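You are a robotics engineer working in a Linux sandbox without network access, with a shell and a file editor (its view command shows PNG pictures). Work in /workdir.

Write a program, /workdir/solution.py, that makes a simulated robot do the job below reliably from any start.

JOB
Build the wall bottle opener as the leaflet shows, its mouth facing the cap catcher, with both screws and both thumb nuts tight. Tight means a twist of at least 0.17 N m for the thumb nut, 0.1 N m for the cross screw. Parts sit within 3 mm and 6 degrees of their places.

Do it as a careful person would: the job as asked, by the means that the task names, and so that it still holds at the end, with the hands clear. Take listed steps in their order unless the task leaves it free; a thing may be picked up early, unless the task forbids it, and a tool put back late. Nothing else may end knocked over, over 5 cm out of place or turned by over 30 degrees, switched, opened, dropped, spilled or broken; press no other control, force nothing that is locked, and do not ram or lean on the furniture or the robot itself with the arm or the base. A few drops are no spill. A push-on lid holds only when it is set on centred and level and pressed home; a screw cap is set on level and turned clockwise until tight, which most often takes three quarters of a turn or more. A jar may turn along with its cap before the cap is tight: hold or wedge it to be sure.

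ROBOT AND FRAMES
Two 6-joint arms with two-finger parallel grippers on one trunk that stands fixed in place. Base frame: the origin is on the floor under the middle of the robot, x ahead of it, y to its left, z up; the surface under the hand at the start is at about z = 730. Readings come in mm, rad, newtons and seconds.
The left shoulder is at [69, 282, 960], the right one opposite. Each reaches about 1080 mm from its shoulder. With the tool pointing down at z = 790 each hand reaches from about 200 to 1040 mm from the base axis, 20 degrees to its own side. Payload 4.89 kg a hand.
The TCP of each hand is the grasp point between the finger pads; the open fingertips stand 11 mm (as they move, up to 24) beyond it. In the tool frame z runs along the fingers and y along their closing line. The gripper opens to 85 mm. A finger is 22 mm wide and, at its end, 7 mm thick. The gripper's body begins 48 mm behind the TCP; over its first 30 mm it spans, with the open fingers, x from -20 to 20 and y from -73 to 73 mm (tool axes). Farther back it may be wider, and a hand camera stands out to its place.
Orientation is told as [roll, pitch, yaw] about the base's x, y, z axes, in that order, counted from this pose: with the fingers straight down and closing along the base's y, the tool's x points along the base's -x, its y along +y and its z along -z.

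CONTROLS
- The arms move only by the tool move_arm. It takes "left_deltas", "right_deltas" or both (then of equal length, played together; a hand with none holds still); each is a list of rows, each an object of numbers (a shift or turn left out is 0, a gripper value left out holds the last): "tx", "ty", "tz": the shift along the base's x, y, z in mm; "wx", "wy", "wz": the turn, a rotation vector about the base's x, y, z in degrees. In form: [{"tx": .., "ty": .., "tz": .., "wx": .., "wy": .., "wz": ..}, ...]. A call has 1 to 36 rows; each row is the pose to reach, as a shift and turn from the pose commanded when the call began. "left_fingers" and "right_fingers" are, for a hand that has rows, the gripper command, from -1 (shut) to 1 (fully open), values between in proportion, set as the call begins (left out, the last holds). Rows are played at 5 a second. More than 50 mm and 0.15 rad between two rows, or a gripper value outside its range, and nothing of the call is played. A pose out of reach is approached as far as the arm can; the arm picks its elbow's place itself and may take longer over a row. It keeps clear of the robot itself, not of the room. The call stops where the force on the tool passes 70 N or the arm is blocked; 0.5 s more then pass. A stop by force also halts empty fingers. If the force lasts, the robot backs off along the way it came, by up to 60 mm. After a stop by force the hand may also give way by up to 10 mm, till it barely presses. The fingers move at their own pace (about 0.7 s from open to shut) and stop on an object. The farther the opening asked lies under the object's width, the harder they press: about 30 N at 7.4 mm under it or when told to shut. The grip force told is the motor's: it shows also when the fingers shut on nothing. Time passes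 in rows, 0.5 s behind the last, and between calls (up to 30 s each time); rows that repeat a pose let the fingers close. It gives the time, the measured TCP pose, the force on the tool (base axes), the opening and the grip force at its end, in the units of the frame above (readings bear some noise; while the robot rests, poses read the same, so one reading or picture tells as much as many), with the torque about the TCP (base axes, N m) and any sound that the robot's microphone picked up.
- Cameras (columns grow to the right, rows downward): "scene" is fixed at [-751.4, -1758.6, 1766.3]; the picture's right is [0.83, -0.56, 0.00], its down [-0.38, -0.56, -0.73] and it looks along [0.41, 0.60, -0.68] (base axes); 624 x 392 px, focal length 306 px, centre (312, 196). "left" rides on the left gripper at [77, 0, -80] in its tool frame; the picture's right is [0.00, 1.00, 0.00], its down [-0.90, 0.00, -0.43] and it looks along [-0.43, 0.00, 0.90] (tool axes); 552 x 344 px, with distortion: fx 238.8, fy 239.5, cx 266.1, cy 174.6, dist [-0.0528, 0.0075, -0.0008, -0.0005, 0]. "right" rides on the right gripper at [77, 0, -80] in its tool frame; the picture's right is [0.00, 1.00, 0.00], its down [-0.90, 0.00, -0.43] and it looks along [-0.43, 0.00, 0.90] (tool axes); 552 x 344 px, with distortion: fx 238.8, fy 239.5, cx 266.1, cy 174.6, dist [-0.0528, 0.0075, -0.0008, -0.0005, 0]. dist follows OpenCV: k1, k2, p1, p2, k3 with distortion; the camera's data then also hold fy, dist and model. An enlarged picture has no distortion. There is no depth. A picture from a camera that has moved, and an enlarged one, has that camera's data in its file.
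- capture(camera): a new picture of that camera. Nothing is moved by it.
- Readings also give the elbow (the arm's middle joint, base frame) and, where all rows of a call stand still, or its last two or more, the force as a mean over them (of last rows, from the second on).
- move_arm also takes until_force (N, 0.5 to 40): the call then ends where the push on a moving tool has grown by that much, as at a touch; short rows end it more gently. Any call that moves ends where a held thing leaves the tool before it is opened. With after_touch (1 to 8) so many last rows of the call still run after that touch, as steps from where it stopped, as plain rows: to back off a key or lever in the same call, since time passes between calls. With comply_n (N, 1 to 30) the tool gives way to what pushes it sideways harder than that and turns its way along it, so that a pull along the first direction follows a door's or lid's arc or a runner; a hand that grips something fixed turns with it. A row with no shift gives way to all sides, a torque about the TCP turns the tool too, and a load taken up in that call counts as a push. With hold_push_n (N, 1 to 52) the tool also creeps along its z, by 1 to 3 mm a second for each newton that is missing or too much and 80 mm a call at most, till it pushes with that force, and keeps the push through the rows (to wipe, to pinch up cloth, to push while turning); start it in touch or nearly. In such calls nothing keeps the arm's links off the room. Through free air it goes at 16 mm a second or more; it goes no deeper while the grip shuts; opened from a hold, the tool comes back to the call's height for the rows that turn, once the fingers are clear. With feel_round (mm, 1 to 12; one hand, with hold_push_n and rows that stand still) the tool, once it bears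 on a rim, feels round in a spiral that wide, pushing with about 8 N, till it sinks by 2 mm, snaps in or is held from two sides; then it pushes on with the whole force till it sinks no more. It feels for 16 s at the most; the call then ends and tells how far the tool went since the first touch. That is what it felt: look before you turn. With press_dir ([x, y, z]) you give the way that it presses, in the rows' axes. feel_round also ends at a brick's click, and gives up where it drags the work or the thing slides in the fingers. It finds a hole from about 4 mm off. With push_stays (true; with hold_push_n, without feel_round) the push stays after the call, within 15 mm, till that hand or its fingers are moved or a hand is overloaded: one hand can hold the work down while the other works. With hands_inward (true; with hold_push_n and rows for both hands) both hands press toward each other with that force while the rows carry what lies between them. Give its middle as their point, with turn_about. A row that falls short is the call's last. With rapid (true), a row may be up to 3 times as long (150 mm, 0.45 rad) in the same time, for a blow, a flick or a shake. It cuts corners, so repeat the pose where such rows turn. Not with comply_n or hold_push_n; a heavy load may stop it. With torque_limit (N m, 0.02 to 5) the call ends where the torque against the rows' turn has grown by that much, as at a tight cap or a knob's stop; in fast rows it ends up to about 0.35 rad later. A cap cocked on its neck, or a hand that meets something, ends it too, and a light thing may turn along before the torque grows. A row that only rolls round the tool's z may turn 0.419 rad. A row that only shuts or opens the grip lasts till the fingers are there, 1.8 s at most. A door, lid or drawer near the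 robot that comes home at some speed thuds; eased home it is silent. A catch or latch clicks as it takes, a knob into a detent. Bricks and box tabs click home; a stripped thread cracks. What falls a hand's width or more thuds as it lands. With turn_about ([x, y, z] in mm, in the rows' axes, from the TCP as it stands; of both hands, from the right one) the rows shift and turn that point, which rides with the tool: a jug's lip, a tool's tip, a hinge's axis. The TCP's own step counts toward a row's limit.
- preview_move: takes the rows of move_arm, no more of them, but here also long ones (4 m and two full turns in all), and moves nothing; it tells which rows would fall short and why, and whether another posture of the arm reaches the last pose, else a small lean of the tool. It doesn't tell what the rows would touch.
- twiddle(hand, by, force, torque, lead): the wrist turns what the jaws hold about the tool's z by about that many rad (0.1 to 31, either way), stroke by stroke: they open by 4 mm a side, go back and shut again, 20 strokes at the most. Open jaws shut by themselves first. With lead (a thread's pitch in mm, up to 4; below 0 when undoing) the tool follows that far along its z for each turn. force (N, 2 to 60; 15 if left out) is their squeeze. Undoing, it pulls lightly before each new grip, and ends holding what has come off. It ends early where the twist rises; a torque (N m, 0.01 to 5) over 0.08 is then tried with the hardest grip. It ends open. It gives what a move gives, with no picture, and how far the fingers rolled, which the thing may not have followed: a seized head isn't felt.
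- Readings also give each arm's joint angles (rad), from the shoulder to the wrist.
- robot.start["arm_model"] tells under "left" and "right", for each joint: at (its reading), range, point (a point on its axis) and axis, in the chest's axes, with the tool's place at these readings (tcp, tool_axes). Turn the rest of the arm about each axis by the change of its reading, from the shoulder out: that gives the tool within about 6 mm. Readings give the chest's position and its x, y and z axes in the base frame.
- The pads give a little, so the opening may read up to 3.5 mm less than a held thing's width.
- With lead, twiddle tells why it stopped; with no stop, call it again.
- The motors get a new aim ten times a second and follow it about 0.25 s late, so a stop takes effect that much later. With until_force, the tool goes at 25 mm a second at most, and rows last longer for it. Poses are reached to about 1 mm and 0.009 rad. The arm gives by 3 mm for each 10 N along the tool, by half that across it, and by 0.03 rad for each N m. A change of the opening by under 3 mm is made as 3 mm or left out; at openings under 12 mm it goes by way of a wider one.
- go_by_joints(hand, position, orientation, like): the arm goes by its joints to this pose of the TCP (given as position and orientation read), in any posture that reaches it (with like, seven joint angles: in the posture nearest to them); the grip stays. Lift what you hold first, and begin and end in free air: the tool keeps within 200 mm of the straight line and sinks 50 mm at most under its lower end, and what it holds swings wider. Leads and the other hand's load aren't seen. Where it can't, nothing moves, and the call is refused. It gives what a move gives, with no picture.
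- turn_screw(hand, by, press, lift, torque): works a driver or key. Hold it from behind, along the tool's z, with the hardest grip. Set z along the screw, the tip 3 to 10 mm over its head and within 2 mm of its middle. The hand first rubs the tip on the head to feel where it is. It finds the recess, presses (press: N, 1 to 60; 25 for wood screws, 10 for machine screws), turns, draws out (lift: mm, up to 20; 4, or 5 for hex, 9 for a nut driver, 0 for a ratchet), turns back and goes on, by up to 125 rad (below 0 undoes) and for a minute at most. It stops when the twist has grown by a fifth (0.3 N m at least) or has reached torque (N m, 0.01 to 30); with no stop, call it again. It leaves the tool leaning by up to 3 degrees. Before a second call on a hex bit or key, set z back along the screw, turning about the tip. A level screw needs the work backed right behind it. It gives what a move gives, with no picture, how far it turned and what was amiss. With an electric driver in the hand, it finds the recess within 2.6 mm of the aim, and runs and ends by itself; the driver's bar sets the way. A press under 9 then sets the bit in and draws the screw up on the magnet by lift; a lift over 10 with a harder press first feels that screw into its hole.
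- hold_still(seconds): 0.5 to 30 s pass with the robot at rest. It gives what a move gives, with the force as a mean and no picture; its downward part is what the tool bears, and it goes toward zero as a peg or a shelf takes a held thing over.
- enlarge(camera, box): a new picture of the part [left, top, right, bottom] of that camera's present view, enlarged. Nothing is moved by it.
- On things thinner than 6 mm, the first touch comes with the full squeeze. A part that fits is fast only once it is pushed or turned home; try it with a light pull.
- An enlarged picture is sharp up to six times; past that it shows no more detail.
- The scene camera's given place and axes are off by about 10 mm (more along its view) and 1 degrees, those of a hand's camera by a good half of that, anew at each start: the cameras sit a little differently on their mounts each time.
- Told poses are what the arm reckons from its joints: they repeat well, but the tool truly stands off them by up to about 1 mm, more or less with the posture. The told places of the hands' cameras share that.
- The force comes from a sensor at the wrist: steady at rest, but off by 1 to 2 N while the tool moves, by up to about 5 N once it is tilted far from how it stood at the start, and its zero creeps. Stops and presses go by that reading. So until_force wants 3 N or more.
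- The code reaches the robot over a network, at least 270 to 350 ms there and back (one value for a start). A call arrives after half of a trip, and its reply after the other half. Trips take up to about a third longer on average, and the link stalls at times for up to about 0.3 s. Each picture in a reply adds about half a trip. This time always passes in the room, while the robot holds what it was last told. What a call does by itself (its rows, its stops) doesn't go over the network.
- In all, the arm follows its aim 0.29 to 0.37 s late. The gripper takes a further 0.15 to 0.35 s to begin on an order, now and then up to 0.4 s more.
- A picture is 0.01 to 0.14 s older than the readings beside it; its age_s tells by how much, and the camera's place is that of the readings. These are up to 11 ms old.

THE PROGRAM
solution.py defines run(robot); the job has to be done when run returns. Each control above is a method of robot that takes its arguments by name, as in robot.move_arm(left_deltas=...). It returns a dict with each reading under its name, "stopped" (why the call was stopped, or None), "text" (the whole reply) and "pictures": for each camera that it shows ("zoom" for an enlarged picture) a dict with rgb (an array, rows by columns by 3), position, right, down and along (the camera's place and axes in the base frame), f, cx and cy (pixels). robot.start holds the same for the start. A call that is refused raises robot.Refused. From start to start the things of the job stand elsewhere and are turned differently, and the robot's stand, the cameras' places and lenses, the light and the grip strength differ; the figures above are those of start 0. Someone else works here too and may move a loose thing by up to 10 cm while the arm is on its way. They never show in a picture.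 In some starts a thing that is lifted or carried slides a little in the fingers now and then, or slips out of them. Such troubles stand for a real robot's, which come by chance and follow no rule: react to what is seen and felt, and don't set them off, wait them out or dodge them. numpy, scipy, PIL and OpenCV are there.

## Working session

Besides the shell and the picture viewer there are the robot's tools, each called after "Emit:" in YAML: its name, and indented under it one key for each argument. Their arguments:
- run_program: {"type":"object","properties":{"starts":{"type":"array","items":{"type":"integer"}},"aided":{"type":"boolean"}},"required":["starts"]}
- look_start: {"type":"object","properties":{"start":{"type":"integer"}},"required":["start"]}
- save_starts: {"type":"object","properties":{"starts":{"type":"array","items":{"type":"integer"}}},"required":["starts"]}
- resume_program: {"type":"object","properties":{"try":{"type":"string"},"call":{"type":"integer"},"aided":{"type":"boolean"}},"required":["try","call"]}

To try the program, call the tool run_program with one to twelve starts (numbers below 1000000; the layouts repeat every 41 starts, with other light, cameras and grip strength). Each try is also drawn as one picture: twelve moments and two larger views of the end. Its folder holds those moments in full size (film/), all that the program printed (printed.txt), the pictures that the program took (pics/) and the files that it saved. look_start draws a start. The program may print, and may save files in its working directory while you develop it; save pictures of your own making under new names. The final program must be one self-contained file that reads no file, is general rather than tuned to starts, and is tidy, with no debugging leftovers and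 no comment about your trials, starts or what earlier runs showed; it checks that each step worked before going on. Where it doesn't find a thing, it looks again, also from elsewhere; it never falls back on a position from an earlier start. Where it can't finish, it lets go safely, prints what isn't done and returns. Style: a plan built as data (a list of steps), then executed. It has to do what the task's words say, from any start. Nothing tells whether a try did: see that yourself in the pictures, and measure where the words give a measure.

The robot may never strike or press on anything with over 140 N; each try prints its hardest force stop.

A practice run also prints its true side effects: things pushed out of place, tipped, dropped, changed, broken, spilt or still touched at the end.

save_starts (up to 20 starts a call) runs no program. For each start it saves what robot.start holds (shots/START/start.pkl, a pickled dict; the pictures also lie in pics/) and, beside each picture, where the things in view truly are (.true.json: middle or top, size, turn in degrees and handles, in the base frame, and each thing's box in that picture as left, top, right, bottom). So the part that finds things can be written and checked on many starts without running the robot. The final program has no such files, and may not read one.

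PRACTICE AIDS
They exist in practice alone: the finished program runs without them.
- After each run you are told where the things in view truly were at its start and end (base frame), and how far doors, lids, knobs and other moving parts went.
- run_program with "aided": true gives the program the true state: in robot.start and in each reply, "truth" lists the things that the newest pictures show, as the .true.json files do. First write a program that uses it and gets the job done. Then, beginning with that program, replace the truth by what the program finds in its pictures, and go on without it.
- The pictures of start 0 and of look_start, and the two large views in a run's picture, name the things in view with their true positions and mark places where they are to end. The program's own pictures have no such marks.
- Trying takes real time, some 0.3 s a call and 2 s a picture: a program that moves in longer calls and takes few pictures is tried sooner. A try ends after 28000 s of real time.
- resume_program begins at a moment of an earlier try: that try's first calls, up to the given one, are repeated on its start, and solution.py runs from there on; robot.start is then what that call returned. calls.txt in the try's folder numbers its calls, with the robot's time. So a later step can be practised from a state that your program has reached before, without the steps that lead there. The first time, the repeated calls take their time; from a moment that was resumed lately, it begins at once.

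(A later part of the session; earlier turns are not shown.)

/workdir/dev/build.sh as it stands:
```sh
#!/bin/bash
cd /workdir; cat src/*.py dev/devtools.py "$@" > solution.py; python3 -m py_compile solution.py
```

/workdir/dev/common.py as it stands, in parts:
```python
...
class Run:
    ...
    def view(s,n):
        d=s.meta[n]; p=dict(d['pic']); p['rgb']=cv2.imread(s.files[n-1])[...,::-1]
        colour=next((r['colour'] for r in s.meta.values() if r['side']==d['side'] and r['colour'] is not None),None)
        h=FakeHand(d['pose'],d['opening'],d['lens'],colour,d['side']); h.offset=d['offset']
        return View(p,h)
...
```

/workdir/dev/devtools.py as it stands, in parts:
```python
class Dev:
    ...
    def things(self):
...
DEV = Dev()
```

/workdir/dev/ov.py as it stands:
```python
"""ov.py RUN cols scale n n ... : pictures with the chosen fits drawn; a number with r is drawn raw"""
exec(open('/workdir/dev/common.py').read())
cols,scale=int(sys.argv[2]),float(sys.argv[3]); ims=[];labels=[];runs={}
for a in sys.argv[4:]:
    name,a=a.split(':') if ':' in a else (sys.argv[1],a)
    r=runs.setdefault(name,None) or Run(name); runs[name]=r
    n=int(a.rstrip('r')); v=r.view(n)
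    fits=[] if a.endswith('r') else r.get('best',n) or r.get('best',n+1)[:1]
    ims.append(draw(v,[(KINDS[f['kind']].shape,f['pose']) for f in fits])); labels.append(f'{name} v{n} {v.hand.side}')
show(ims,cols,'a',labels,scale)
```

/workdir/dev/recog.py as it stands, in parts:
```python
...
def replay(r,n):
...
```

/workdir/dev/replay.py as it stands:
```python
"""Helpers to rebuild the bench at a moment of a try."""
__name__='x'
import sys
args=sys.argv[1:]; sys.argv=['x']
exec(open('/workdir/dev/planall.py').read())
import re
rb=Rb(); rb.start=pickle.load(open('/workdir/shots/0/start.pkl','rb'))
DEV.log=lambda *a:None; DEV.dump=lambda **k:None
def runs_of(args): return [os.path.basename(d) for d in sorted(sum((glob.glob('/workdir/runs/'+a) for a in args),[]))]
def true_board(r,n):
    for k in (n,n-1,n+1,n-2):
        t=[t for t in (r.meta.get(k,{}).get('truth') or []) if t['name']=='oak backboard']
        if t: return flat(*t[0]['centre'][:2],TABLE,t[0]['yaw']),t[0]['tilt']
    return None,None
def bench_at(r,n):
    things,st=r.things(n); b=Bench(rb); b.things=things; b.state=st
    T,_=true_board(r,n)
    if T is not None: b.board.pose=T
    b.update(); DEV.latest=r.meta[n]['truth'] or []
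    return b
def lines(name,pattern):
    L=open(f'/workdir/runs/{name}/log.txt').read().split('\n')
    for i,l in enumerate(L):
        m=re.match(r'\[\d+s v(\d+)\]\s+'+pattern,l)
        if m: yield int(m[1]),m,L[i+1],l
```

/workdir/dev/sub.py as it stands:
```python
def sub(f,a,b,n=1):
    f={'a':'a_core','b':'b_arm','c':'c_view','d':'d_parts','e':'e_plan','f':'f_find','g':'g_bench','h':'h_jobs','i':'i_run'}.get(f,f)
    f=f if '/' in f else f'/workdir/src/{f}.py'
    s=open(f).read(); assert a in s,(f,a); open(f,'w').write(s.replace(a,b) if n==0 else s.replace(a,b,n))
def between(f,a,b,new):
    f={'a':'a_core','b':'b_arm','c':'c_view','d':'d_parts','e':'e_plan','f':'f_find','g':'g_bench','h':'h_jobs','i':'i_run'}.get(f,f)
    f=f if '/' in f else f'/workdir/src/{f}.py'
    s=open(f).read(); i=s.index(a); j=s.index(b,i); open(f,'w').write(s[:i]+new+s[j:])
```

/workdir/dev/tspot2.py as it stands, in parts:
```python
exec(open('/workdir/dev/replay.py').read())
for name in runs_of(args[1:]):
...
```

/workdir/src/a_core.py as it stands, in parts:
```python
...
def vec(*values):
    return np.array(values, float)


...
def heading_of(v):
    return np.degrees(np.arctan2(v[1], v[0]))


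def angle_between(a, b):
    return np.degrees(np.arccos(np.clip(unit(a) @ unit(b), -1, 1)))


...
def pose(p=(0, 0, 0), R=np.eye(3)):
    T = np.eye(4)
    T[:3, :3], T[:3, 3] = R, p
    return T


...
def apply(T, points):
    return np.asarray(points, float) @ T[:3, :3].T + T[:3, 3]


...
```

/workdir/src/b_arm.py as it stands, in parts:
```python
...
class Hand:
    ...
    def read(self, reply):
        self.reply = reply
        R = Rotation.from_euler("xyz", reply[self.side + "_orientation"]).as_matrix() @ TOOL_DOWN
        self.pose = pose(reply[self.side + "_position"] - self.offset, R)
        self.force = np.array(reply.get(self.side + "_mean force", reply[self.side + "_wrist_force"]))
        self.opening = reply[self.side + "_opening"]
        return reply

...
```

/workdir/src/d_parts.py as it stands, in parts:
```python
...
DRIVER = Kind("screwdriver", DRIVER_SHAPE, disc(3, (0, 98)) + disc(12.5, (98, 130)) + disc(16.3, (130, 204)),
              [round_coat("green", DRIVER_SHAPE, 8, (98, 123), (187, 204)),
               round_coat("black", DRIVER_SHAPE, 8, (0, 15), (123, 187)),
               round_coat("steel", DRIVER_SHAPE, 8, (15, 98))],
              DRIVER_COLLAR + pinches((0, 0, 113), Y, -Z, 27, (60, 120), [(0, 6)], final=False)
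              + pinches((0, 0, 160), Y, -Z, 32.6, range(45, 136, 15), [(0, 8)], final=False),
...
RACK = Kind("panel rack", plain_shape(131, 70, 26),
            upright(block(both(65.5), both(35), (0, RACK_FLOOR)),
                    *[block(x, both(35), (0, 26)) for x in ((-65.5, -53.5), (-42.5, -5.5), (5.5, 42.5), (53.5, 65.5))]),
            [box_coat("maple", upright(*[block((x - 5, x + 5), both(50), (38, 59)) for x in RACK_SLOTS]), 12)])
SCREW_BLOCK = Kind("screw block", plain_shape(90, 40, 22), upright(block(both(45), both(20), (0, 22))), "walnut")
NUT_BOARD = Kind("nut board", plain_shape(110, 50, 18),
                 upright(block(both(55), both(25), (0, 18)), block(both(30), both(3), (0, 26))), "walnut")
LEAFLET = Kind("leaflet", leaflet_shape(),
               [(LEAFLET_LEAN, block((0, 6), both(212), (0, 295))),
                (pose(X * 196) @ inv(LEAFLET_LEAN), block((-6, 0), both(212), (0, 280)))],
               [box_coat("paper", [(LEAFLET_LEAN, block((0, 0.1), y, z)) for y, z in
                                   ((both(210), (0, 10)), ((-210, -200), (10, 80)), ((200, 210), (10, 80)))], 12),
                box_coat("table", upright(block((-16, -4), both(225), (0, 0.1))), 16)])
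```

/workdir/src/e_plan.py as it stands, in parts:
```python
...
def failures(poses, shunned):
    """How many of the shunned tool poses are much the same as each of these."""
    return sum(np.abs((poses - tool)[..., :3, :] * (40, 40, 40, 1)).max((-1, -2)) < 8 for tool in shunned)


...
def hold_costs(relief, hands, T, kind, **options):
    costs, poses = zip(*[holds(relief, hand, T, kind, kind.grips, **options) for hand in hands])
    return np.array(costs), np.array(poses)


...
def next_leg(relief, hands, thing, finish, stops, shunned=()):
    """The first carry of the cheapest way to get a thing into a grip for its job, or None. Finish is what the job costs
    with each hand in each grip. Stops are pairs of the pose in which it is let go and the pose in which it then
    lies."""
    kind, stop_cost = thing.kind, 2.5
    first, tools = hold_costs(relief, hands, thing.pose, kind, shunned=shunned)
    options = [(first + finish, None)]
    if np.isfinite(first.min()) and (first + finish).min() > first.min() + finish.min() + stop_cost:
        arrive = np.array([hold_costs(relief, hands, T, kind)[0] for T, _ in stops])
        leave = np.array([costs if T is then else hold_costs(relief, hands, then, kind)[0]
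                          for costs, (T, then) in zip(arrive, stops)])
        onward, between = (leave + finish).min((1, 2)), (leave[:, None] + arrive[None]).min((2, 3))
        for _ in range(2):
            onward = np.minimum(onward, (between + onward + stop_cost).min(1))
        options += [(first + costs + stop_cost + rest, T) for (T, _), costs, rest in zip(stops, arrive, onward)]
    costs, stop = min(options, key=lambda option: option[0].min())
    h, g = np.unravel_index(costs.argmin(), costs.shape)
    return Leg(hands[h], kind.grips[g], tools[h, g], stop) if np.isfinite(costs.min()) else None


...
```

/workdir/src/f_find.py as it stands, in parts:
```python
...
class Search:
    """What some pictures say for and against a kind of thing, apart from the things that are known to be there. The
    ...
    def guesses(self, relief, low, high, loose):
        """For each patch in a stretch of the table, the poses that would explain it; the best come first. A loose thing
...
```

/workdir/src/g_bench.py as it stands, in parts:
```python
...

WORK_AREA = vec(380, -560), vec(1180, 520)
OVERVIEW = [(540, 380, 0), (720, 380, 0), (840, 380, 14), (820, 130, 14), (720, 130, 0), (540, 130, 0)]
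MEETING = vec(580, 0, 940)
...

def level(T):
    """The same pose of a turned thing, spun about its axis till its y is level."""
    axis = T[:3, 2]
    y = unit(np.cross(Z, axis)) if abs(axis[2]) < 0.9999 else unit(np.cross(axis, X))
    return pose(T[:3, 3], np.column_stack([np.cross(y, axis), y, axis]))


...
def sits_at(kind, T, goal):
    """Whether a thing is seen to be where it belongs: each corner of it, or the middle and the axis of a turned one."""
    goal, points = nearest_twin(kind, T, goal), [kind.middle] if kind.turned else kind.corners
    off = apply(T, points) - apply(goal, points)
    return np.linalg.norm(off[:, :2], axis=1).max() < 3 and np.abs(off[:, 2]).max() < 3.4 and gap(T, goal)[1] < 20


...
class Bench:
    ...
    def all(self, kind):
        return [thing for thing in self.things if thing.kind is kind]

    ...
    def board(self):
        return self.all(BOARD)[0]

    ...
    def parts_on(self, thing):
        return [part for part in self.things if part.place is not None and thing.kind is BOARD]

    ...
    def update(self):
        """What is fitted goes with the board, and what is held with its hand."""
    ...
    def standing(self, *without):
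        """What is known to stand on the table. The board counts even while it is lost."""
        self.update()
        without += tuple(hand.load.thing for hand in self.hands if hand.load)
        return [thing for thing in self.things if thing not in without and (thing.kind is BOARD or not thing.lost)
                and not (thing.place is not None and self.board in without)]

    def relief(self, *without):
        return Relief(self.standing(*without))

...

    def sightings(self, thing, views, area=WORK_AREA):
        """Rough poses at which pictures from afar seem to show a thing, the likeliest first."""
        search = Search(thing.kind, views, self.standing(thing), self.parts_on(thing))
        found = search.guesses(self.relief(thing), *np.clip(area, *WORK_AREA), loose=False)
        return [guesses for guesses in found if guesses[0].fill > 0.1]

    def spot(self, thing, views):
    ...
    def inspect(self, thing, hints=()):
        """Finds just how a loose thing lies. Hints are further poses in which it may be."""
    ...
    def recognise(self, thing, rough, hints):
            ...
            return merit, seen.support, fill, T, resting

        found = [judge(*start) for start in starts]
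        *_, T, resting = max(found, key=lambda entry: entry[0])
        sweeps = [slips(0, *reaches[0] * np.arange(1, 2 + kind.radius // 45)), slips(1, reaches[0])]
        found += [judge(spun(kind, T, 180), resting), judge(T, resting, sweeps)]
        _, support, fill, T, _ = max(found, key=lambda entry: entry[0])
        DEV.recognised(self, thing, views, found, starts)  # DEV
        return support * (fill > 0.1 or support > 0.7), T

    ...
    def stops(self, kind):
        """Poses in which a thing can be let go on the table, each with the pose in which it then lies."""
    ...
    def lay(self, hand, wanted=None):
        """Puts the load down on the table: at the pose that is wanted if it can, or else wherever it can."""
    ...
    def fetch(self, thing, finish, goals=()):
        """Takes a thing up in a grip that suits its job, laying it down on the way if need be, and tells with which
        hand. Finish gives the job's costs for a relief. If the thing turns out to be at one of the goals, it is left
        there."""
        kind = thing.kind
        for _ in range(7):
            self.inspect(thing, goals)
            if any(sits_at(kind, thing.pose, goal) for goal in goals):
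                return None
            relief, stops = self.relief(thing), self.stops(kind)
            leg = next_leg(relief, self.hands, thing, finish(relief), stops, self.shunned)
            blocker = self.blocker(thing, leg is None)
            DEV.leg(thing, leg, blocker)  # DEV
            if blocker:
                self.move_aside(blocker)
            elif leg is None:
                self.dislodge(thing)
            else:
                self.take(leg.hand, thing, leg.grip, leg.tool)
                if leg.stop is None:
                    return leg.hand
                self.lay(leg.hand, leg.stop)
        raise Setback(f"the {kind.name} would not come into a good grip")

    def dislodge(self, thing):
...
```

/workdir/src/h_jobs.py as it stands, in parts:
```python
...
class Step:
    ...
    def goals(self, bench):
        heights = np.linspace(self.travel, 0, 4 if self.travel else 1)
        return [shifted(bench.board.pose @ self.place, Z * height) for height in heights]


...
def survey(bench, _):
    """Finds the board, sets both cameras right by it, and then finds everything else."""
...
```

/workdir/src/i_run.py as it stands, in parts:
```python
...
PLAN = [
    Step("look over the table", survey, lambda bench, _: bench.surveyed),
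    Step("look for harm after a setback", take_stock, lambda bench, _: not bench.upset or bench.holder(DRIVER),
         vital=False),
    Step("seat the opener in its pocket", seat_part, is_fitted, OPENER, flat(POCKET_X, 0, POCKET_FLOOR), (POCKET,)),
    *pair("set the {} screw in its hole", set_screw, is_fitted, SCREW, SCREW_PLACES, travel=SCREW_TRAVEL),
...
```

```bash
cd /workdir && cat > dev/tloop.py <<'E'
exec(open('/workdir/dev/replay.py').read())
r=Run(args[0])
for n in map(int,args[1:]):
    b=bench_at(r,n); row=[x for x in r.rows if x['what']=='state' and x['n']==n and 'index' in x][-1]
    th=b.things[row['index']]; th.pose=level(r.get('best',n)[0]['pose']); th.lost=False
    step=PLAN[4]; kind=th.kind; relief=b.relief(th); stops=b.stops(kind)
    finish=hold_costs(relief,b.hands,step.goals(b)[0],kind,hardness=2,spare=5)[0]+kind.unfit
    first,tools=hold_costs(relief,b.hands,th.pose,kind)
    np.set_printoptions(precision=1,linewidth=200,suppress=True)
    print(n,th.middle,heading_of(th.pose[:3,2]),angle_between(th.pose[:3,2],Z)); print(finish); print(first)
    for T,then in stops:
        c=hold_costs(relief,b.hands,then,kind)[0]
        if np.isfinite((c+finish).min()): print('  stop',T[:3,3],round(heading_of(T[:3,2])),round(angle_between(T[:3,2],Z)),(c+finish).min(1),(hold_costs(relief,b.hands,T,kind)[0]+first).min(1))
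    leg=next_leg(relief,b.hands,th,finish,stops); print(leg.hand.side,kind.grips.index(leg.grip),leg.stop[:3,3],heading_of(leg.stop[:3,2]),angle_between(leg.stop[:3,2],Z))
E
python3 dev/tloop.py 031_start167 49 53; sed -n 195,275p src/d_parts.py; grep -n "def reaches" -B22 -A16 src/b_arm.py
```

```text
49 [600.1 219.9 733.5] -42.722936932821916 74.34490465367281
[[inf inf inf inf inf inf inf inf inf inf inf inf inf inf inf inf inf inf inf inf inf inf inf inf inf inf inf inf inf inf inf inf inf inf inf inf inf inf inf inf inf inf]
 [0.4 1.2 inf inf inf inf inf inf inf inf inf inf inf inf inf inf inf inf inf inf inf inf inf inf inf inf inf inf inf inf inf inf inf inf inf inf inf inf inf inf inf inf]]
[[inf inf 0.3 0.  inf inf 0.9 0.6 0.6 0.3 0.6 0.3 0.9 0.7 inf inf 2.8 inf inf inf inf inf inf inf inf inf inf inf 2.4 2.3 2.5 2.3 2.5 2.3 2.7 2.5 2.6 2.5 inf inf inf inf]
 [inf inf 0.1 0.1 inf inf 0.8 0.7 0.4 0.4 0.4 0.4 0.8 0.8 inf inf inf inf inf inf inf inf inf inf inf inf inf inf 3.3 2.2 3.2 2.3 inf 2.3 3.4 2.6 inf 2.4 inf inf inf inf]]
  stop [580.   52.7 732.4] 90 74 [inf 3.7] [0.2 0.1]
  stop [580.   52.9 739.8] 90 110 [inf 3.7] [1. 1.]
  stop [494.8 285.2 732.4] -45 74 [inf 3.3] [0.  0.2]
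  stop [495.  285.  739.8] -45 110 [inf 3.3] [0.9 1.1]
left 3 [494.8 285.2 732.4] -45.00000000000002 74.5
53 [499.4 279.7 733.4] -46.26013598563331 74.55098154661346
[[inf inf inf inf inf inf inf inf inf inf inf inf inf inf inf inf inf inf inf inf inf inf inf inf inf inf inf inf inf inf inf inf inf inf inf inf inf inf inf inf inf inf]
 [0.4 1.2 inf inf inf inf inf inf inf inf inf inf inf inf inf inf inf inf inf inf inf inf inf inf inf inf inf inf inf inf inf inf inf inf inf inf inf inf inf inf inf inf]]
[[inf inf 0.3 0.  inf inf inf inf 0.6 0.3 1.  0.8 inf inf inf inf inf inf inf inf inf inf inf inf inf inf inf inf 2.5 2.2 2.5 2.3 2.5 2.3 2.7 2.4 2.6 2.4 inf inf inf inf]
 [inf inf 0.1 0.1 inf inf inf inf 0.4 0.4 0.4 0.4 inf inf inf inf inf inf inf inf inf inf inf inf inf inf inf inf inf 2.2 inf 2.3 inf 2.3 inf 2.4 3.4 2.4 inf inf inf inf]]
  stop [580.   52.7 732.4] 90 74 [inf 3.7] [0.2 0.2]
  stop [580.   52.9 739.8] 90 110 [inf 3.7] [1.9 1.8]
  stop [607.3 220.  732.4] 180 74 [inf 3.5] [0.3 0.1]
  stop [600.  227.3 732.4] -90 74 [inf 3.5] [0.1 0.1]
  stop [594.8 225.2 732.4] -45 74 [inf 3.3] [0.  0.2]
  stop [607.1 220.  739.8] 180 110 [inf 3.5] [inf 2.1]
  stop [600.  227.1 739.8] -90 110 [inf 3.5] [1.8 2.1]
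  stop [595.  225.  739.8] -45 110 [inf 3.3] [1.7 1.9]
left 3 [594.8 225.2 732.4] -45.00000000000002 74.5
    coats: object = ()
    grips: list = field(default_factory=list)
    twins: list = field(default_factory=lambda: [np.eye(4)])
    rests: list = field(default_factory=lambda: [Z * 0])
    topples: list = field(default_factory=list)
    perches: list = field(default_factory=list)
    weight: float = 0.5

    def __post_init__(self):
        self.corners = np.concatenate([apply(T, corners_of(box)) for T, box in self.bulk])
        self.middle = (self.corners.min(0) + self.corners.max(0)) / 2
        self.radius = np.linalg.norm(self.corners - self.middle, axis=1).max()
        self.turned = isinstance(self.shape, Round)
        self.unfit = np.array([0 if grip.final else np.inf for grip in self.grips])
        self.skin = np.concatenate([apply(T, skin(box, 9)) for T, box in self.bulk])
        if isinstance(self.coats, str):
            self.coats = [box_coat(self.coats, self.bulk, self.radius / 6)]

    def spins(self, tilt):
        """Whether it looks the same from every side when it lies at this tilt."""
        return self.turned and abs(turn(tilt)[2, 2]) > 0.99

    def lowest(self, R):
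        """How far above its origin its lowest point is, with these axes."""
        if self.turned:
            return (self.shape.outline @ vec(-np.hypot(*R[2, :2]), R[2, 2])).min()
        return (self.corners @ R[2]).min()

    def lying(self, R, x, y, floor=TABLE):
        """Its pose with these axes, its middle over a point and its lowest point on the floor."""
        return pose((*(vec(x, y) - R[:2] @ self.middle), floor - self.lowest(R)), R)


SPINS = [flat(0, 0, 0, yaw) for yaw in range(0, 360, 15)]
LEANS = (0, -15, 15, -30, 30, -45, 45)
SCREW_SHANK, SCREW_HEAD, SCREW_LENGTH, SCREW_TILT = 10.7, 12.2, 15.2, 74.5
RACK_FLOOR, RACK_SLOTS = 8.0, (-48.0, 0.0, 48.0)
SIDE_SIZE, BOTTOM_SIZE, SLAT_SIZE = vec(10, 104, 56), vec(10, 93, 49), vec(34, 122, 12)

BOARD = Kind("backboard", board_shape(), upright(
    block(both(150), both(65), (0, BOARD_TOP)), *[block((x - 3, x + 3), both(3), (0, STUD_TOP)) for x in STUDS_X]),
    [box_coat("oak", upright(block(both(150), both(65), (0, BOARD_TOP))), 18)])
OPENER = Kind("opener", opener_shape(),
              upright(block(both(26), both(40), (0, FLANGE)), block((-23, 22), both(HOOD_Y), (0, 22)),
                      block((-11, 22), both(HOOD_Y), (0, 32))), "red",
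              pinches((4, 0, 20), Y, -Z, 2 * HOOD_Y, LEANS, [(0, 9)])
              + pinches((0, 0, 3), X, -Z, 52, LEANS[1:], [(8.5, 1)], cost=2, final=False)
              + pinches((0, 0, 2), X, -Z, 52, range(90, 271, 15), [(0, 8)], cost=2, final=False)
              + pinches((6, 0, 20), Y, -Z, 2 * HOOD_Y, (-60, -75, 60, 75), [(0, 6)], cost=1, final=False),
              rests=[Y * 0, X * 127, X * -127, Y * 180, Y * 98], topples=[X * 60, X * -60], weight=2.8)
SIDE = Kind("side panel", side_shape(),
            upright(block(both(5), both(52), (0, 50)),
                    *[block(both(5), y, (0, 56)) for y in ((-52, -43.5), both(8.5), (43.5, 52))]), "maple",
            pinches((0, 0, 35), X, -Z, 10, LEANS[:3], [(0, 12)])
            + pinches((0, 0, 41), X, -Z, 10, LEANS, [(0, 11)], cost=0.4)
            + all_round(SIDE_SIZE, X, -Z, 1) + by_the_edges(SIDE_SIZE, Z, X, [0], 0)
            + by_the_edges(vec(10, 104, 50), Z, X, [-26, 26], 0.5),
            half_turns(Z * 28, Z), [Y * 0, Y * 90, X * 90])
BOTTOM = Kind("bottom panel", plain_shape(*BOTTOM_SIZE), upright(block(both(5), both(46.5), (0, 49))), "maple",
              [grip for y in (-28, 28) for grip in pinches((0, y, 35), X, -Z, 10, LEANS, [(0, 11)])]
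              + all_round(BOTTOM_SIZE, X, -Z, 1) + by_the_edges(BOTTOM_SIZE, Z, X, [0, -25, 25], 0),
              half_turns(Z * 24.5, X, Y, Z), [Y * 0, Y * 90, X * 90])
SLAT = Kind("slat", plain_shape(*SLAT_SIZE, hole=7), upright(block(both(17), both(61), (0, 12))), "redwood",
            [grip for y in (0, -30, 30)
             for grip in pinches((0, y, 9), X, -Z, 34, spots=[(0, 5.5), (0, 3.5)], cost=abs(y) / 30)]
            + by_the_edges(SLAT_SIZE, X, Z, [0, -25, 25, -48, 48], 0.5) + all_round(SLAT_SIZE, Z, X, 1),
            half_turns(Z * 6, X, Y, Z), [Y * 0, Y * 90, X * 90])
SCREW = Kind("screw", SCREW_SHAPE, disc(3, (0, 11)) + disc(5.45, (SCREW_SHANK, SCREW_LENGTH)),
             [round_coat("steel", SCREW_SHAPE, 2)],
             pinches((0, 0, SCREW_HEAD), Y, -Z, 10.9, (14,), [(-7.2, 2.8)])
             + pinches((0, 0, SCREW_HEAD), Y, -Z, 10.9, (SCREW_TILT,), [(0, 4.3)], final=False)
             + pinches((0, 0, SCREW_HEAD), Y, -Z, 10.9, (30, 45, 60), [(-7.5, 3)], final=False)
             + pinches((0, 0, SCREW_HEAD), Y, -Z, 10.9, (90, 105, 118), [(7.5, 3)], final=False)
             + pinches((0, 0, SCREW_HEAD + 0.6), Y, -Z, 10.9, (135, 150), [(9, 1.2)], cost=1, final=False)
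             + pinches((0, 0, 2.8), Y, -Z, 5.6, (120, 135, 150, 180), [(6, 3)], cost=1, final=False)
             + pinches((0, 0, 7.8), turn(Y * -SCREW_TILT) @ X, turn(Y * -SCREW_TILT) @ -Z, 15.7, LEANS, [(7.5, 2)],
                       cost=4, final=False),
             SPINS, [Y * SCREW_TILT, Y * 180], topples=[Y * 110], perches=[Y * 0])
NUT = Kind("thumb nut", NUT_SHAPE, disc(6.5, (0, 5)) + disc(12.5, (5, 15)), [round_coat("brass", NUT_SHAPE, 4)],
           pinches((0, 0, 10), Y, -Z, 25, spots=[(0, 5)])
           + pinches((0, 0, 10), Y, -Z, 25, range(15, 181, 15), [(0, 4), (-7, 3), (7, 3)], cost=0.3, final=False)
36-
37-    @property
38-    def pads(self):
39-        """The tool's axes at the point where the fingers pinch their load."""
40-        return self.pose @ pose(Z * (fingertip(self.load.grip.width) - 6))
41-
42-    def wrist(self, T):
43-        """For tool poses: the wrist's middle, the way that the arm heads, and the link that leads to the wrist."""
44-        middle = T[..., :3, 3] - WRIST_TO_TCP * T[..., :3, 2]
45-        x, y, _ = np.moveaxis(middle - self.base, -1, 0)
46-        heading = np.arctan2(y, x) + self.sign * np.arcsin(WRIST_SIDE / np.maximum(np.hypot(x, y), WRIST_SIDE))
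47-        ahead = np.stack([np.cos(heading), np.sin(heading), 0 * heading], -1)
48-        return middle, ahead, unit(np.cross(T[..., :3, 2], np.cross(Z, ahead)))
49-
50-    def roll(self, T):
51-        link = self.wrist(T)[2]
52-        return np.degrees(np.arctan2(-dot(T[..., :3, 1], link), -dot(T[..., :3, 0], link)))
53-
54-    def heading(self, point):
55-        """The yaw at which the wrist is not rolled, with the fingers down at a point."""
56-        return heading_of(self.wrist(pose(point, TOOL_DOWN))[1])
57-
58:    def reaches(self, T, spare=0.0):
59-        """Whether the joints allow a pose, with the hand clear of its own forearm, the trunk and the other arm."""
60-        middle, ahead, link = self.wrist(T)
61-        forearm_end = middle - WRIST_LINK * link - self.base
62-        stretch = np.hypot(dot(forearm_end, ahead), forearm_end[..., 2])
63-        bend = np.degrees(np.arctan2(link[..., 2], dot(link, ahead)))
64-        sideways = self.sign * dot(T[..., :3, 2], np.cross(Z, ahead))
65-        trunk = 290 + 0.3 * np.maximum(-self.sign * middle[..., 1] - 220, 0)
66-        return ((270 + spare < stretch) & (stretch < UPPER_ARM + FOREARM - 6 - spare) & (-60 < bend) & (bend < 100)
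67-                & (-0.95 < sideways) & (sideways < 0.77 - spare / 400) & (middle[..., 0] > trunk + spare)
68-                & (np.abs(self.roll(T)) < 170 - spare / 2))
69-
70-    def between(self, A, B, step=45.0, angle_step=8.0):
71-        """Poses from A to B on a straight line; the hand rolls the way that its wrist allows."""
72-        lean = rotvec_of(swing(A[:3, 2], B[:3, 2]))
73-        twist = rotvec_of((turn(lean) @ A[:3, :3]).T @ B[:3, :3])[2]
74-        shift = B[:3, 3] - A[:3, 3]
```

```bash
cd /workdir && python3 - <<'E'
exec(open('/workdir/dev/sub.py').read())
sub('e','''    with each hand in each grip. Stops are pairs of the pose in which it is let go and the pose in which it then
    lies."""
    kind, stop_cost = thing.kind, 2.5
''','''    with each hand in each grip. Stops are pairs of the pose in which it is let go and the pose in which it then lies;
    as it never lies exactly so, taking it from there at the very limit of the reach costs more."""
    def costs_at(T, spare=0):
        return hold_costs(relief, hands, T, kind, spare=spare)[0]

    kind, stop_cost = thing.kind, 2.5
''')
sub('e','''        arrive = np.array([hold_costs(relief, hands, T, kind)[0] for T, _ in stops])
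        leave = np.array([costs if T is then else hold_costs(relief, hands, then, kind)[0]
                          for costs, (T, then) in zip(arrive, stops)])
''','''        arrive = np.array([costs_at(T) for T, _ in stops])
        leave = np.array([np.minimum(costs_at(then, 14), 3 + (costs if T is then else costs_at(then)))
                          for costs, (T, then) in zip(arrive, stops)])
''')
sub('g','''        kind = thing.kind
        for _ in range(7):
            self.inspect(thing, goals)
            if any(sits_at(kind, thing.pose, goal) for goal in goals):
                return None
            relief, stops = self.relief(thing), self.stops(kind)
''','''        kind, used = thing.kind, []
        for _ in range(7):
            self.inspect(thing, goals)
            if any(sits_at(kind, thing.pose, goal) for goal in goals):
                return None
            relief = self.relief(thing)
            stops = [stop for stop in self.stops(kind) if not failures(stop[0], used)] or self.stops(kind)
''')
sub('g','''                self.lay(leg.hand, leg.stop)
        raise''','''                self.lay(leg.hand, leg.stop)
                used.append(leg.stop)
        raise''')
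E
dev/build.sh; time python3 dev/tloop.py 031_start167 45 49 53 | grep -E "^(left|right)"; sed -n 40,90p dev/planall.py
```

```text
left 3 [594.8 225.2 732.4] -45.00000000000002 74.5
left 3 [494.8 285.2 732.4] -45.00000000000002 74.5
left 3 [594.8 225.2 732.4] -45.00000000000002 74.5
    b.board.pose=shifted(b.board.pose,shift-5*unit(shift)); b.update()
    return f'(board{cost:.1f})'
if __name__=='__main__':
  rng=np.random.default_rng(int(os.environ.get('SEED',0)))
  for k in (map(int,sys.argv[1:]) if sys.argv[1:] else range(41)):
    b=bench_of(k)
    for t in b.things:
        if t.kind in (SCREW,NUT): t.pose=pose(t.middle,turn(Z*rng.uniform(0,360)))@pose(-t.middle)@t.pose
    out=[]; t0=time.time()
    for step in PLAN:
        if step.do is return_driver and b.all(DRIVER):
            d=b.all(DRIVER)[0]; home=d.pose; txt=''
            for least in (8,2,2,None):
                spares=np.array([[driving_spare(b,h.mate)] for h in b.hands])
                if least and spares.max()<least: txt+=near(b,X*POCKET_X,min(18-spares.max(),35))
            costs=np.where(spares>=0,np.maximum(24-spares,0)/4,np.inf)+DRIVER.unfit
            out.append(f'drv{spares.ravel()[::-1]}:'+txt+route(b,d,lambda _:costs)); d.pose=home
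        if step.kind is None or step.do is drive_screw: continue
        kind=step.kind
        th=min((t for t in b.all(kind) if t.place is None),key=lambda t:t.middle[0],default=None)
        if th is None: continue
        finish=lambda relief:hold_costs(relief,b.hands,step.goals(b)[0],kind,hardness=2,spare=5)[0]+kind.unfit
        r=''
        for _ in range(3):
            if np.isinf(finish(b.relief(th))).all(): r+=near(b,step.place[:3,3],18)
        r+=route(b,th,finish)
        if '(' in r or 'FAIL' in r or r.count('*')>1: out.append(kind.name[:3]+':'+r)
        th.place=step.place
    out=[o for o in out if '(' in o or 'FAIL' in o or o.count('*')>1]
    if out: print(k,*out,flush=True)
real	0m8.369s
user	0m8.489s
sys	0m0.071s
```

```bash
cd /workdir && awk '/STEP stand the bottom/{p=1} /STEP lay the first/{p=0} p' runs/031_start167/log.txt | sed -E 's/\[ +/[/g; s/ +/ /g' | cut -c1-190 | head -50; grep -v "^\[" runs/031_start167/printed.txt | head
```

```text
[1752s v221] STEP stand the bottom panel in its groove cpu 156
[1768s v223] recognised bottom panel left support 0.29 fill 0.96 at [647. 575. 763.] scores [0.37 0.47 0.66 0.6 0.61 0.59 0.56 0.46 0.43 0.58 0.78 0.52 0.79 0.63]
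[1790s v227] recognised bottom panel left support 0.12 fill 0.92 at [662. 626. 802.] scores [0.56 0.61 0.57 0.57 0.51 0.52 0.46 0.49 0.45 0.25 0.31 0.26 0.61 0.61]
[1847s v241] recognised bottom panel left support 0.81 fill 0.85 at [668. 571. 747.] scores [0.19 0.96 0.96 0.94 0.5 0.51 0.44 0.45 0.67 1.01 0.9 0.93 1.22]
[1847s v241] leg bottom panel NONE
[1847s v241] shove bottom panel left 0.0 [673.71 572.38 781.8 ] [-43.68 -10.84 0. ]
[1876s v243] recognised bottom panel left support 0.39 fill 0.92 at [633. 573. 747.] scores [0.63 0.6 0.59 0.46 0.44 0.4 0.4 0.53 0.47 0.28 0.5 0.55 0.82 0.84]
[1892s v247] recognised bottom panel left support 0.33 fill 0.96 at [666. 575. 761.] scores [0.5 0.61 0.55 0.53 0.57 0.53 0.47 0.49 0.28 0.53 0.22 0.61 0.89]
[1947s v261] recognised bottom panel left support 0.6 fill 0.87 at [689. 572. 754.] scores [0.29 0.84 0.93 0.72 0.49 0.49 0.44 0.62 0.55 0.57 0.98 0.69 0.89 1.01]
[1947s v261] leg bottom panel NONE
[1947s v261] shove bottom panel left 0.0 [747.32 585.81 781.8 ] [-43.75 -10.55 0. ]
[1974s v263] recognised bottom panel left support 0.33 fill 0.94 at [662. 574. 761.] scores [0.61 0.82 0.55 0.51 0.52 0.5 0.59 0.46 0.49 0.62 0.39 0.54 0.5 0.82 0.82]
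[1991s v267] recognised bottom panel left support 0.18 fill 0.92 at [662. 594. 743.] scores [0.52 0.58 0.62 0.52 0.48 0.48 0.43 0.53 0.47 0.49 0.28 0.32 0.3 0.62 0.64]
[2043s v281] recognised bottom panel left support 0.6 fill 0.88 at [683. 570. 753.] scores [0.29 0.82 0.71 0.58 0.51 0.5 0.42 0.66 0.5 0.99 0.78 0.75 1. ]
[2043s v281] leg bottom panel NONE
[2043s v281] shove bottom panel left 0.0 [738.05 583.81 781.8 ] [-43.74 -10.56 0. ]
[2051s v281] SHORT left goal [738.05 583.81 821.8 ] [-0. 0. -1.] at [738.24 582.07 826.68] force [-4.2 -9.3 20.5] wrist [738.05 583.81 1063.8 ] joints [-0.43 0.67 0. 1.51 2.19 1.57 1.38] eve
[2051s v281] SETBACK Setback('the left hand fell short by 5 mm (None)') follow:222 < cross:1379 < travel:1346 < shove:1761 < dislodge:1806 < fetch:1785 < pick:2145 < seat_part:2209
[2051s v281] STEP look for harm after a setback cpu 190
[2063s v283] board backboard support 0.85 2277 moved [-0.36 0.26 0.42] 
[2063s v283] STEP stand the bottom panel in its groove cpu 191
[2078s v285] recognised bottom panel left support 0.23 fill 0.9 at [686. 593. 761.] scores [0.59 0.68 0.49 0.5 0.49 0.47 0.43 0.43 0.43 0.47 0.37 0.28 0.34 0.71 0.71]
[2095s v289] recognised bottom panel left support 0.28 fill 0.87 at [722. 586. 735.] scores [0.66 0.48 0.5 0.47 0.51 0.49 0.33 0.3 0.44 0.65 0.65]
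[2149s v303] recognised bottom panel left support 0.4 fill 0.91 at [654. 574. 743.] scores [0.29 0.82 0.52 0.67 0.76 0.92 0.69 0.63 0.64 0.82 -0.39 0.69 0.86 0.86]
[2163s v305] recognised bottom panel right support 0.76 fill 0.76 at [699. -437. 754.] scores [1.38 1.38 1.38 1.26 1.25 0.19 1.38 1.39]
[2163s v305] leg bottom panel right grip 0 last lean 0
[2167s v306] last look bottom panel support 0.49 82 moved [-0.59 1.95 0. ] 
[2174s v306] grasp bottom panel right opening 10.1 of 10 force [0.17 -0.62 5.19]
[2178s v306] weight bottom panel [-0.72 0.58 0.26]
[2179s v307] load bottom panel support 0.98 54 slid [-1.39 0.36 -2.04] [0.17 0.07 0.09] 
[2184s v308] board backboard support 0.79 516 moved [0.3 0. -0.25] 
[2191s v309] alone bottom panel support 0.91 56 slid [-0.49 -0.06 2.7 ] [-0.01 -3.46 -0.03] 
[2193s v310] load bottom panel support 0.91 164 slid [-0.06 -0.09 1.78] [-0.06 -3.42 -0.03] 
[2194s v311] board backboard support 0.82 494 moved [0.23 0.09 -0.49] 
[2198s v312] alone bottom panel support 0.82 56 slid [-0.27 0.08 0.27] [0.06 -0.39 -0.06] 
[2199s v313] load bottom panel support 0.91 166 slid [-0.05 0.01 0.21] [0.19 -0.43 -0.03] 
[2208s v314] alone bottom panel support 0.93 56 slid [-0.29 -0.04 0.04] [-0.01 0.03 0.03] 
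[2210s v315] load bottom panel support 0.9 167 slid [0.1 -0.06 0.17] [0.08 -0.1 0.03] 
[2210s v315] press_in bottom panel 50.0 0 highest -1.59 at [0.12 0.19 38.39] force [1.5 -0.8 -0.3]
[2212s v316] board backboard support 0.75 667 moved [0.06 0.22 0.02] 
[2216s v317] alone bottom panel support 0.96 56 slid [-0.25 -0.01 -0.14] [-0. 0.34 -0.01] 
[2218s v318] load bottom panel support 0.81 150 slid [-0.27 0.04 0.29] [-0.04 0.01 0.03] 
[2226s v319] alone bottom panel support 1.0 56 slid [-0.06 -0.05 -0.05] [-0.03 0.19 0.06] 
[2228s v320] load bottom panel support 0.83 115 slid [-0.61 -0.06 -0.45] [0. -1.27 0.15] 
[2228s v320] press_in bottom panel 6.0 0 highest 1.52 at [1.37 1.23 0.72] force [0.5 -1.1 4.8]
[2248s v322] board backboard support 0.83 1065 moved [-0.29 -0.81 0.07] 
[2248s v322] confirm bottom panel support 0.81 175 off [0.66 -0.36 0.67] [-0.26 0.09 -0.15] 
Could not set the second screw in its hole: the screw would not come into a good grip.
Could not set the second screw in its hole: the screw slipped out of the fingers.
Could not stand the bottom panel in its groove: the left hand fell short by 5 mm (None).
The bottle opener is built.
```

```bash
cd /workdir && head -22 runs/031_start167/log.txt | sed -E 's/\[ +/[/g; s/ +/ /g' | cut -c1-150; grep -E "recognised side|leg side" runs/031_start167/log.txt | cut -c1-130; python3 dev/ov.py 031_start167 3 1 2r 3r 7r 8r 11r 241
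```

```text
[0s v0] STEP look over the table cpu 0
[58s v16] lens right 0.97 5 [-4.09 3.6 5.02] [-0.15 0.29 0.34] [-0. -0. -0.07]
[85s v20] lens left 0.99 1 [4.79 -0.22 -0.87] [0.15 -0.28 0.66] [0.06 0.23 0.42]
[105s v22] recognised screwdriver left support 0.67 fill 0.67 at [854. 233. 744.] scores [1.22 1.22 1.22 1.21 1.18 1.18 1.19 0.15 1.21]
[105s v22] survey backboard [739. -110. 771.] 
[105s v22] survey leaflet [1022. -76. 870.] 
[105s v22] survey leaflet [1007. 700. 868.] 
[105s v22] survey panel rack [653. 590. 743.] 
[105s v22] survey bottom panel [605. 588. 762.] 
[105s v22] survey side panel [654. 590. 766.] 
[105s v22] survey side panel [701. 590. 766.] 
[105s v22] survey nut board [861. -131. 743.] 
[105s v22] survey screw block [863. 29. 741.] 
[105s v22] survey opener [718. 115. 746.] 
[105s v22] survey slat [477. -266. 736.] 
[105s v22] survey slat [522. -98. 736.] 
[105s v22] survey thumb nut [810. 138. 738.] 
[105s v22] survey thumb nut [787. -428. 738.] 
[105s v22] survey screwdriver [854. 233. 744.] 
[105s v22] survey screw [624. -158. 734.] 
[105s v22] survey screw [621. 122. 734.] 
[105s v22] STEP seat the opener in its pocket cpu 28
[1406s v155] recognised side panel left support 0.19 fill 0.95 at [650. 602. 761.]  scores [ 0.33  0.75  0.55  0.55  0.57  0.74 -0
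[1422s v159] recognised side panel left support 0.16 fill 0.94 at [666. 600. 743.]  scores [ 0.44  0.65  0.65  0.65  0.47  0.54  0
[1471s v173] recognised side panel right support 0.78 fill 0.49 at [ 683. -398.  758.]  scores [1.04 1.11 1.04 1.   0.98 1.1  1.22
[1471s v173] leg side panel right grip 0 last lean 0
[1576s v188] recognised side panel left support 0.15 fill 0.88 at [717. 595. 743.]  scores [ 0.36  0.67  0.67  0.62  0.55  0.53  0
[1594s v192] recognised side panel left support 0.2 fill 0.94 at [718. 633. 752.]  scores [0.65 0.66 0.56 0.56 0.54 0.48 0.5  0.49
[1647s v206] recognised side panel left support 0.15 fill 0.9 at [716. 615. 761.]  scores [ 0.44  0.66  0.62  0.55  0.52  0.46  0.
[1662s v208] recognised side panel right support 0.71 fill 0.74 at [ 663. -349.  758.]  scores [1.1  1.1  1.1  1.1  1.09 1.08 1.09
[1662s v208] leg side panel right grip 0 last lean 0
```

View /workdir/pics/a.png

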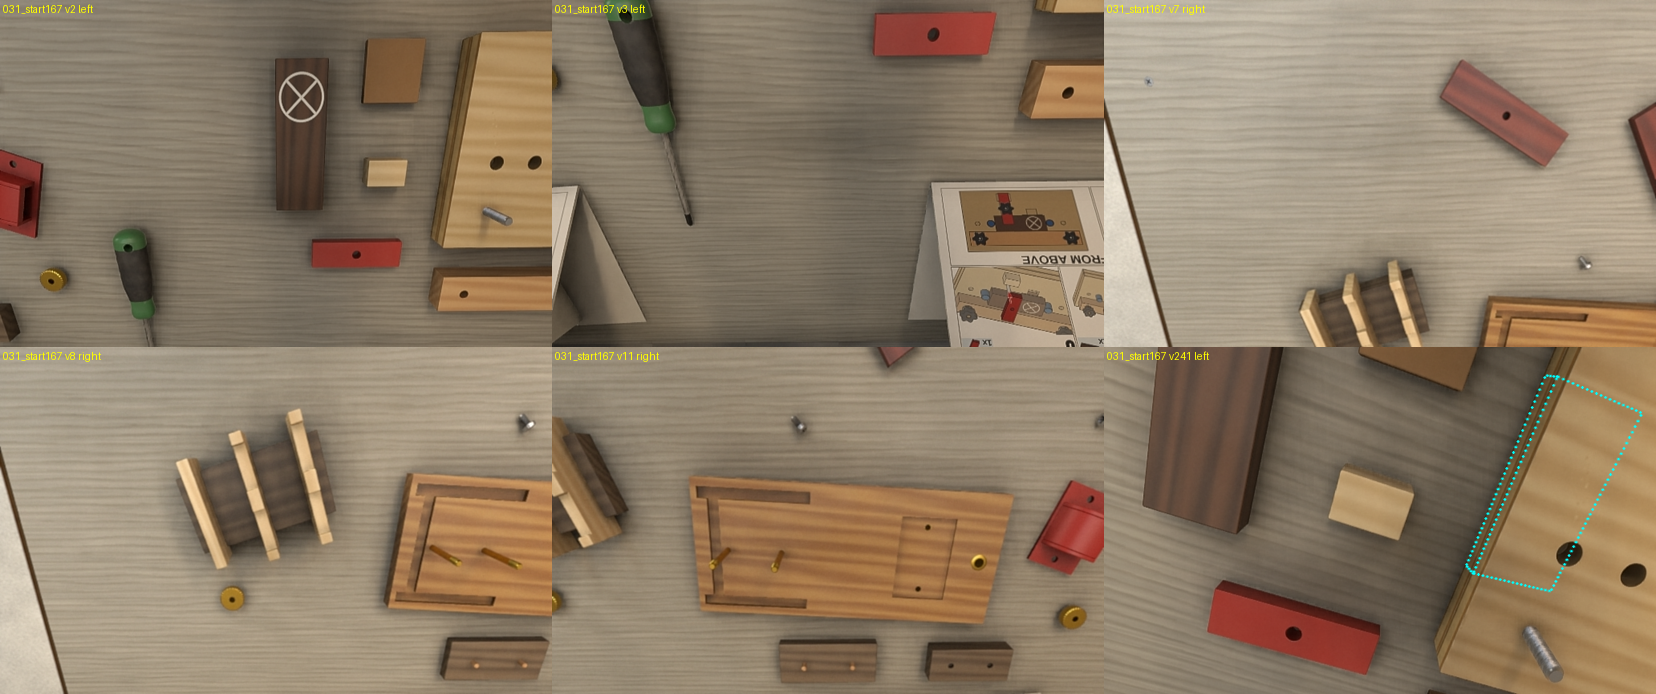

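```bash
cd /workdir && sed -n 276,302p src/d_parts.py; ls runs/031_start167 | head; python3 - <<'E'
import pickle,glob,json,numpy as np
TR=pickle.load(open('/workdir/dev/truth9.pkl','rb'))
ours={'oak backboard','notched catcher side','catcher bottom','front slat','cast opener','thumb nut','cross screw','panel rack','cross screwdriver'}
ext={}
for k in range(41):
    T=[]
    for f in glob.glob(f'/workdir/shots/{k}/pics/*.true.json'):
        tr=json.load(open(f)); T+=tr if isinstance(tr,list) else tr['things']
    T+=TR.get(k,[])
    c=lambda t:t.get('centre') or t.get('middle')
    y0=[c(t)[1]-d for t in T for n,d in (('backing square',540),('opener blank',458),('screw block',80),('nut board',-80),('heel block',540),('jig base',750)) if t['name']==n]
    if not y0: continue
    y0=np.median(y0)
    for t in T: ext.setdefault(t['name'],[]).append((c(t)[1]-y0,c(t)[1]))
for n,v in ext.items(): v=np.array(v); print(n,v.min(0).round(),v.max(0).round())
E
grep -h -m1 "survey leaflet" runs/031*/log.txt | awk '{print $(NF-2),$(NF-1)}' | tr '\n' ';'; grep -h "survey screw block" runs/031*/log.txt | awk '{print $(NF-1)}' | tr '\n' ';'
```

```text
           + pinches((0, 0, 7), Y, -Z, 25, range(105, 151, 15), [(-3, 2.5), (-7, 2.5)], cost=0.6, final=False)
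           + [grip for skew in (-22, -11, 11, 22) for lean in (60, 75, 90, 105) for way in [turn(Y * lean) @ -Z]
              for grip in pinches((0, 0, 10), turn(way * skew) @ Y, way, 26, spots=[(0, 4), (-7, 3), (7, 3)],
                                  cost=2 + abs(skew) / 11, final=False)],
           SPINS, [Y * 0, Y * 90, Y * 180, Y * 41])
DRIVER_COLLAR = pinches((0, 0, 113), Y, -Z, 27, (90, 75, 105), [(0, 6)])
DRIVER_BUTT = pinches((0, 0, 180), Y, -Z, 32.6, spots=[(0, 19)])
DRIVER = Kind("screwdriver", DRIVER_SHAPE, disc(3, (0, 98)) + disc(12.5, (98, 130)) + disc(16.3, (130, 204)),
              [round_coat("green", DRIVER_SHAPE, 8, (98, 123), (187, 204)),
               round_coat("black", DRIVER_SHAPE, 8, (0, 15), (123, 187)),
               round_coat("steel", DRIVER_SHAPE, 8, (15, 98))],
              DRIVER_COLLAR + pinches((0, 0, 113), Y, -Z, 27, (60, 120), [(0, 6)], final=False)
              + pinches((0, 0, 160), Y, -Z, 32.6, range(45, 136, 15), [(0, 8)], final=False),
              SPINS, [Y * 87.3], weight=1.2)
RACK = Kind("panel rack", plain_shape(131, 70, 26),
            upright(block(both(65.5), both(35), (0, RACK_FLOOR)),
                    *[block(x, both(35), (0, 26)) for x in ((-65.5, -53.5), (-42.5, -5.5), (5.5, 42.5), (53.5, 65.5))]),
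            [box_coat("maple", upright(*[block((x - 5, x + 5), both(50), (38, 59)) for x in RACK_SLOTS]), 12)])
SCREW_BLOCK = Kind("screw block", plain_shape(90, 40, 22), upright(block(both(45), both(20), (0, 22))), "walnut")
NUT_BOARD = Kind("nut board", plain_shape(110, 50, 18),
                 upright(block(both(55), both(25), (0, 18)), block(both(30), both(3), (0, 26))), "walnut")
LEAFLET = Kind("leaflet", leaflet_shape(),
               [(LEAFLET_LEAN, block((0, 6), both(212), (0, 295))),
                (pose(X * 196) @ inv(LEAFLET_LEAN), block((-6, 0), both(212), (0, 280)))],
               [box_coat("paper", [(LEAFLET_LEAN, block((0, 0.1), y, z)) for y, z in
                                   ((both(210), (0, 10)), ((-210, -200), (10, 80)), ((200, 210), (10, 80)))], 12),
                box_coat("table", upright(block((-16, -4), both(225), (0, 0.1))), 16)])
calls.txt
data.pkl
film
film.png
log.txt
pics
printed.txt
solution.py
oak backboard [-143. -143.] [ 99. 249.]
notched catcher side [-363. -376.] [-167.  -58.]
catcher bottom [-410. -419.] [-255. -148.]
front slat [-504. -476.] [-61.  36.]
cast opener [-153. -113.] [207. 354.]
thumb nut [-415. -365.] [205. 324.]
cross screw [-227. -240.] [264. 362.]
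panel rack [-363. -376.] [-211. -103.]
cross screwdriver [165. 165.] [325. 466.]
opener blank [458. 408.] [458. 608.]
screw block [80. 30.] [ 80. 230.]
backing square [540. 490.] [540. 690.]
heel block [540. 490.] [540. 690.]
clamp bar [520. 520.] [520. 670.]
nut board [ -82. -130.] [-75.  70.]
wall opener leaflet [-112. -112.] [ 32. 182.]
maple bottle opener [-865. -815.] [-865. -715.]
pen box [-895. -895.] [-895. -745.]
walnut bottle opener [-945. -795.] [-945. -795.]
[1117. 52.;[1132. 25.;[1075. 55.;[1080. -1.;[1127. -77.;[1022. -76.;[1076. 33.;[1029. 51.;[1074. -113.;[1062. 55.;[1025. -135.;[1031. -37.;179.;130.;180.;182.;80.;29.;130.;180.;31.;130.;31.;131.;
```

```bash
cd /workdir && grep -n "WORK_AREA" src/*.py dev/*.py; python3 - <<'E'
exec(open('/workdir/dev/sub.py').read())
sub('g','''WORK_AREA = vec(380, -560), vec(1180, 520)
''','')
sub('g','''def level(T):''','''def work_area(kind):
    """Where a thing may be. The next workplace, beyond it, has things that look like the parts but no driver."""
    return vec(380, -560), vec(1180, 600 if kind is DRIVER else 500)


def is_ours(kind, T):
    middle = apply(T, kind.middle)[:2]
    return np.array_equal(middle, np.clip(middle, *work_area(kind)))


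def level(T):''')
sub('g','''    def sightings(self, thing, views, area=WORK_AREA):
        """Rough poses at which pictures from afar seem to show a thing, the likeliest first."""
        search = Search(thing.kind, views, self.standing(thing), self.parts_on(thing))
        found = search.guesses(self.relief(thing), *np.clip(area, *WORK_AREA), loose=False)
        return [guesses for guesses in found if guesses[0].fill > 0.1]
''','''    def sightings(self, thing, views, area=(-np.inf, np.inf)):
        """Rough poses at which pictures from afar seem to show a thing, the likeliest first."""
        kind, search = thing.kind, Search(thing.kind, views, self.standing(thing), self.parts_on(thing))
        found = search.guesses(self.relief(thing), *(np.clip(corner, *work_area(kind)) for corner in area), loose=False)
        return [guesses for guesses in found if guesses[0].fill > 0.1 and is_ours(kind, guesses[0].pose)]
''')
sub('g','''        return support * (fill > 0.1 or support > 0.7), T''','''        return support * (is_ours(kind, T) and (fill > 0.1 or support > 0.7)), T''')
E
dev/build.sh; cat > dev/tsurvey2.py <<'E'
"""tsurvey2.py RUNGLOB... : replays the survey on saved pictures and prints what is off from the layout's truth"""
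exec(open('/workdir/dev/replay.py').read())
def truth_of(k):
    T={}
    for f in glob.glob(f'/workdir/shots/{k}/pics/*.true.json'):
        tr=json.load(open(f)); T.update({(t['name'],*np.round(t['centre'],-1)):t for t in (tr if isinstance(tr,list) else tr['things']) if 'centre' in t})
    T.update({(t['name'],*np.round(t['centre'],-1)):t for t in TR.get(k,[]) if 'centre' in t})
    return list(T.values())
tot=0
for name in runs_of(args):
    r=Run(name); things,st=r.things(23); b=Bench(rb); truth=truth_of(int(name.split('start')[1])%41)
    views=[r.view(n) for n in range(1,13)]
    b.overview=lambda:views
    def cal(hand,first):
        m=next(m for n,m in r.meta.items() if n>20 and m['side']==hand.side)
        for v in views:
            if v.hand.side==hand.side: v.hand.lens_error,v.hand.offset=m['lens'],m['offset']
        b.board.pose=things[0].pose
    b.calibrate=cal; out=[]
    def sv(bench):
        for t in bench.things:
            ts=[x for x in truth if DEV.NAMES.get(x['name']) is t.kind]
            if t.kind is LEAFLET: continue
            e=min([np.linalg.norm(t.middle[:2]-x['centre'][:2]) for x in ts],default=0)
            if t.lost or e>14: out.append(f"{t.kind.name} {'LOST'*t.lost} {t.middle.round()} off {e:.0f} of {len(ts)}")
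        out.extend(f'no {k.name}' for k in (RACK,NUT_BOARD,SCREW_BLOCK) if not bench.all(k))
    DEV.surveyed=sv; b.inspect=lambda t:None
    survey(b,None); tot+=1
    if out: print(name,out,flush=True)
print(tot,'surveys')
E
(python3 dev/tsurvey2.py '031*' '029*' > /tmp/a.txt 2>&1 & python3 dev/tsurvey2.py '030*' '028*' > /tmp/b.txt 2>&1; wait; cat /tmp/a.txt /tmp/b.txt | cut -c1-250)
```

```text
src/g_bench.py:7:WORK_AREA = vec(380, -560), vec(1180, 520)
src/g_bench.py:257:    def sightings(self, thing, views, area=WORK_AREA):
src/g_bench.py:260:        found = search.guesses(self.relief(thing), *np.clip(area, *WORK_AREA), loose=False)
031_start163 ['screw  [913. -79. 734.] off 284 of 1']
24 surveys
028_start134 ['screw  [ 952. -101.  734.] off 551 of 1']
028_start138 ['screw  [948. 162. 734.] off 193 of 1']
028_start139 ['screw  [945. 288. 734.] off 298 of 1']
030_start152 ['screw  [920.  68. 734.] off 265 of 1']
030_start155 ['screw  [833.   0. 734.] off 145 of 1']
24 surveys
```

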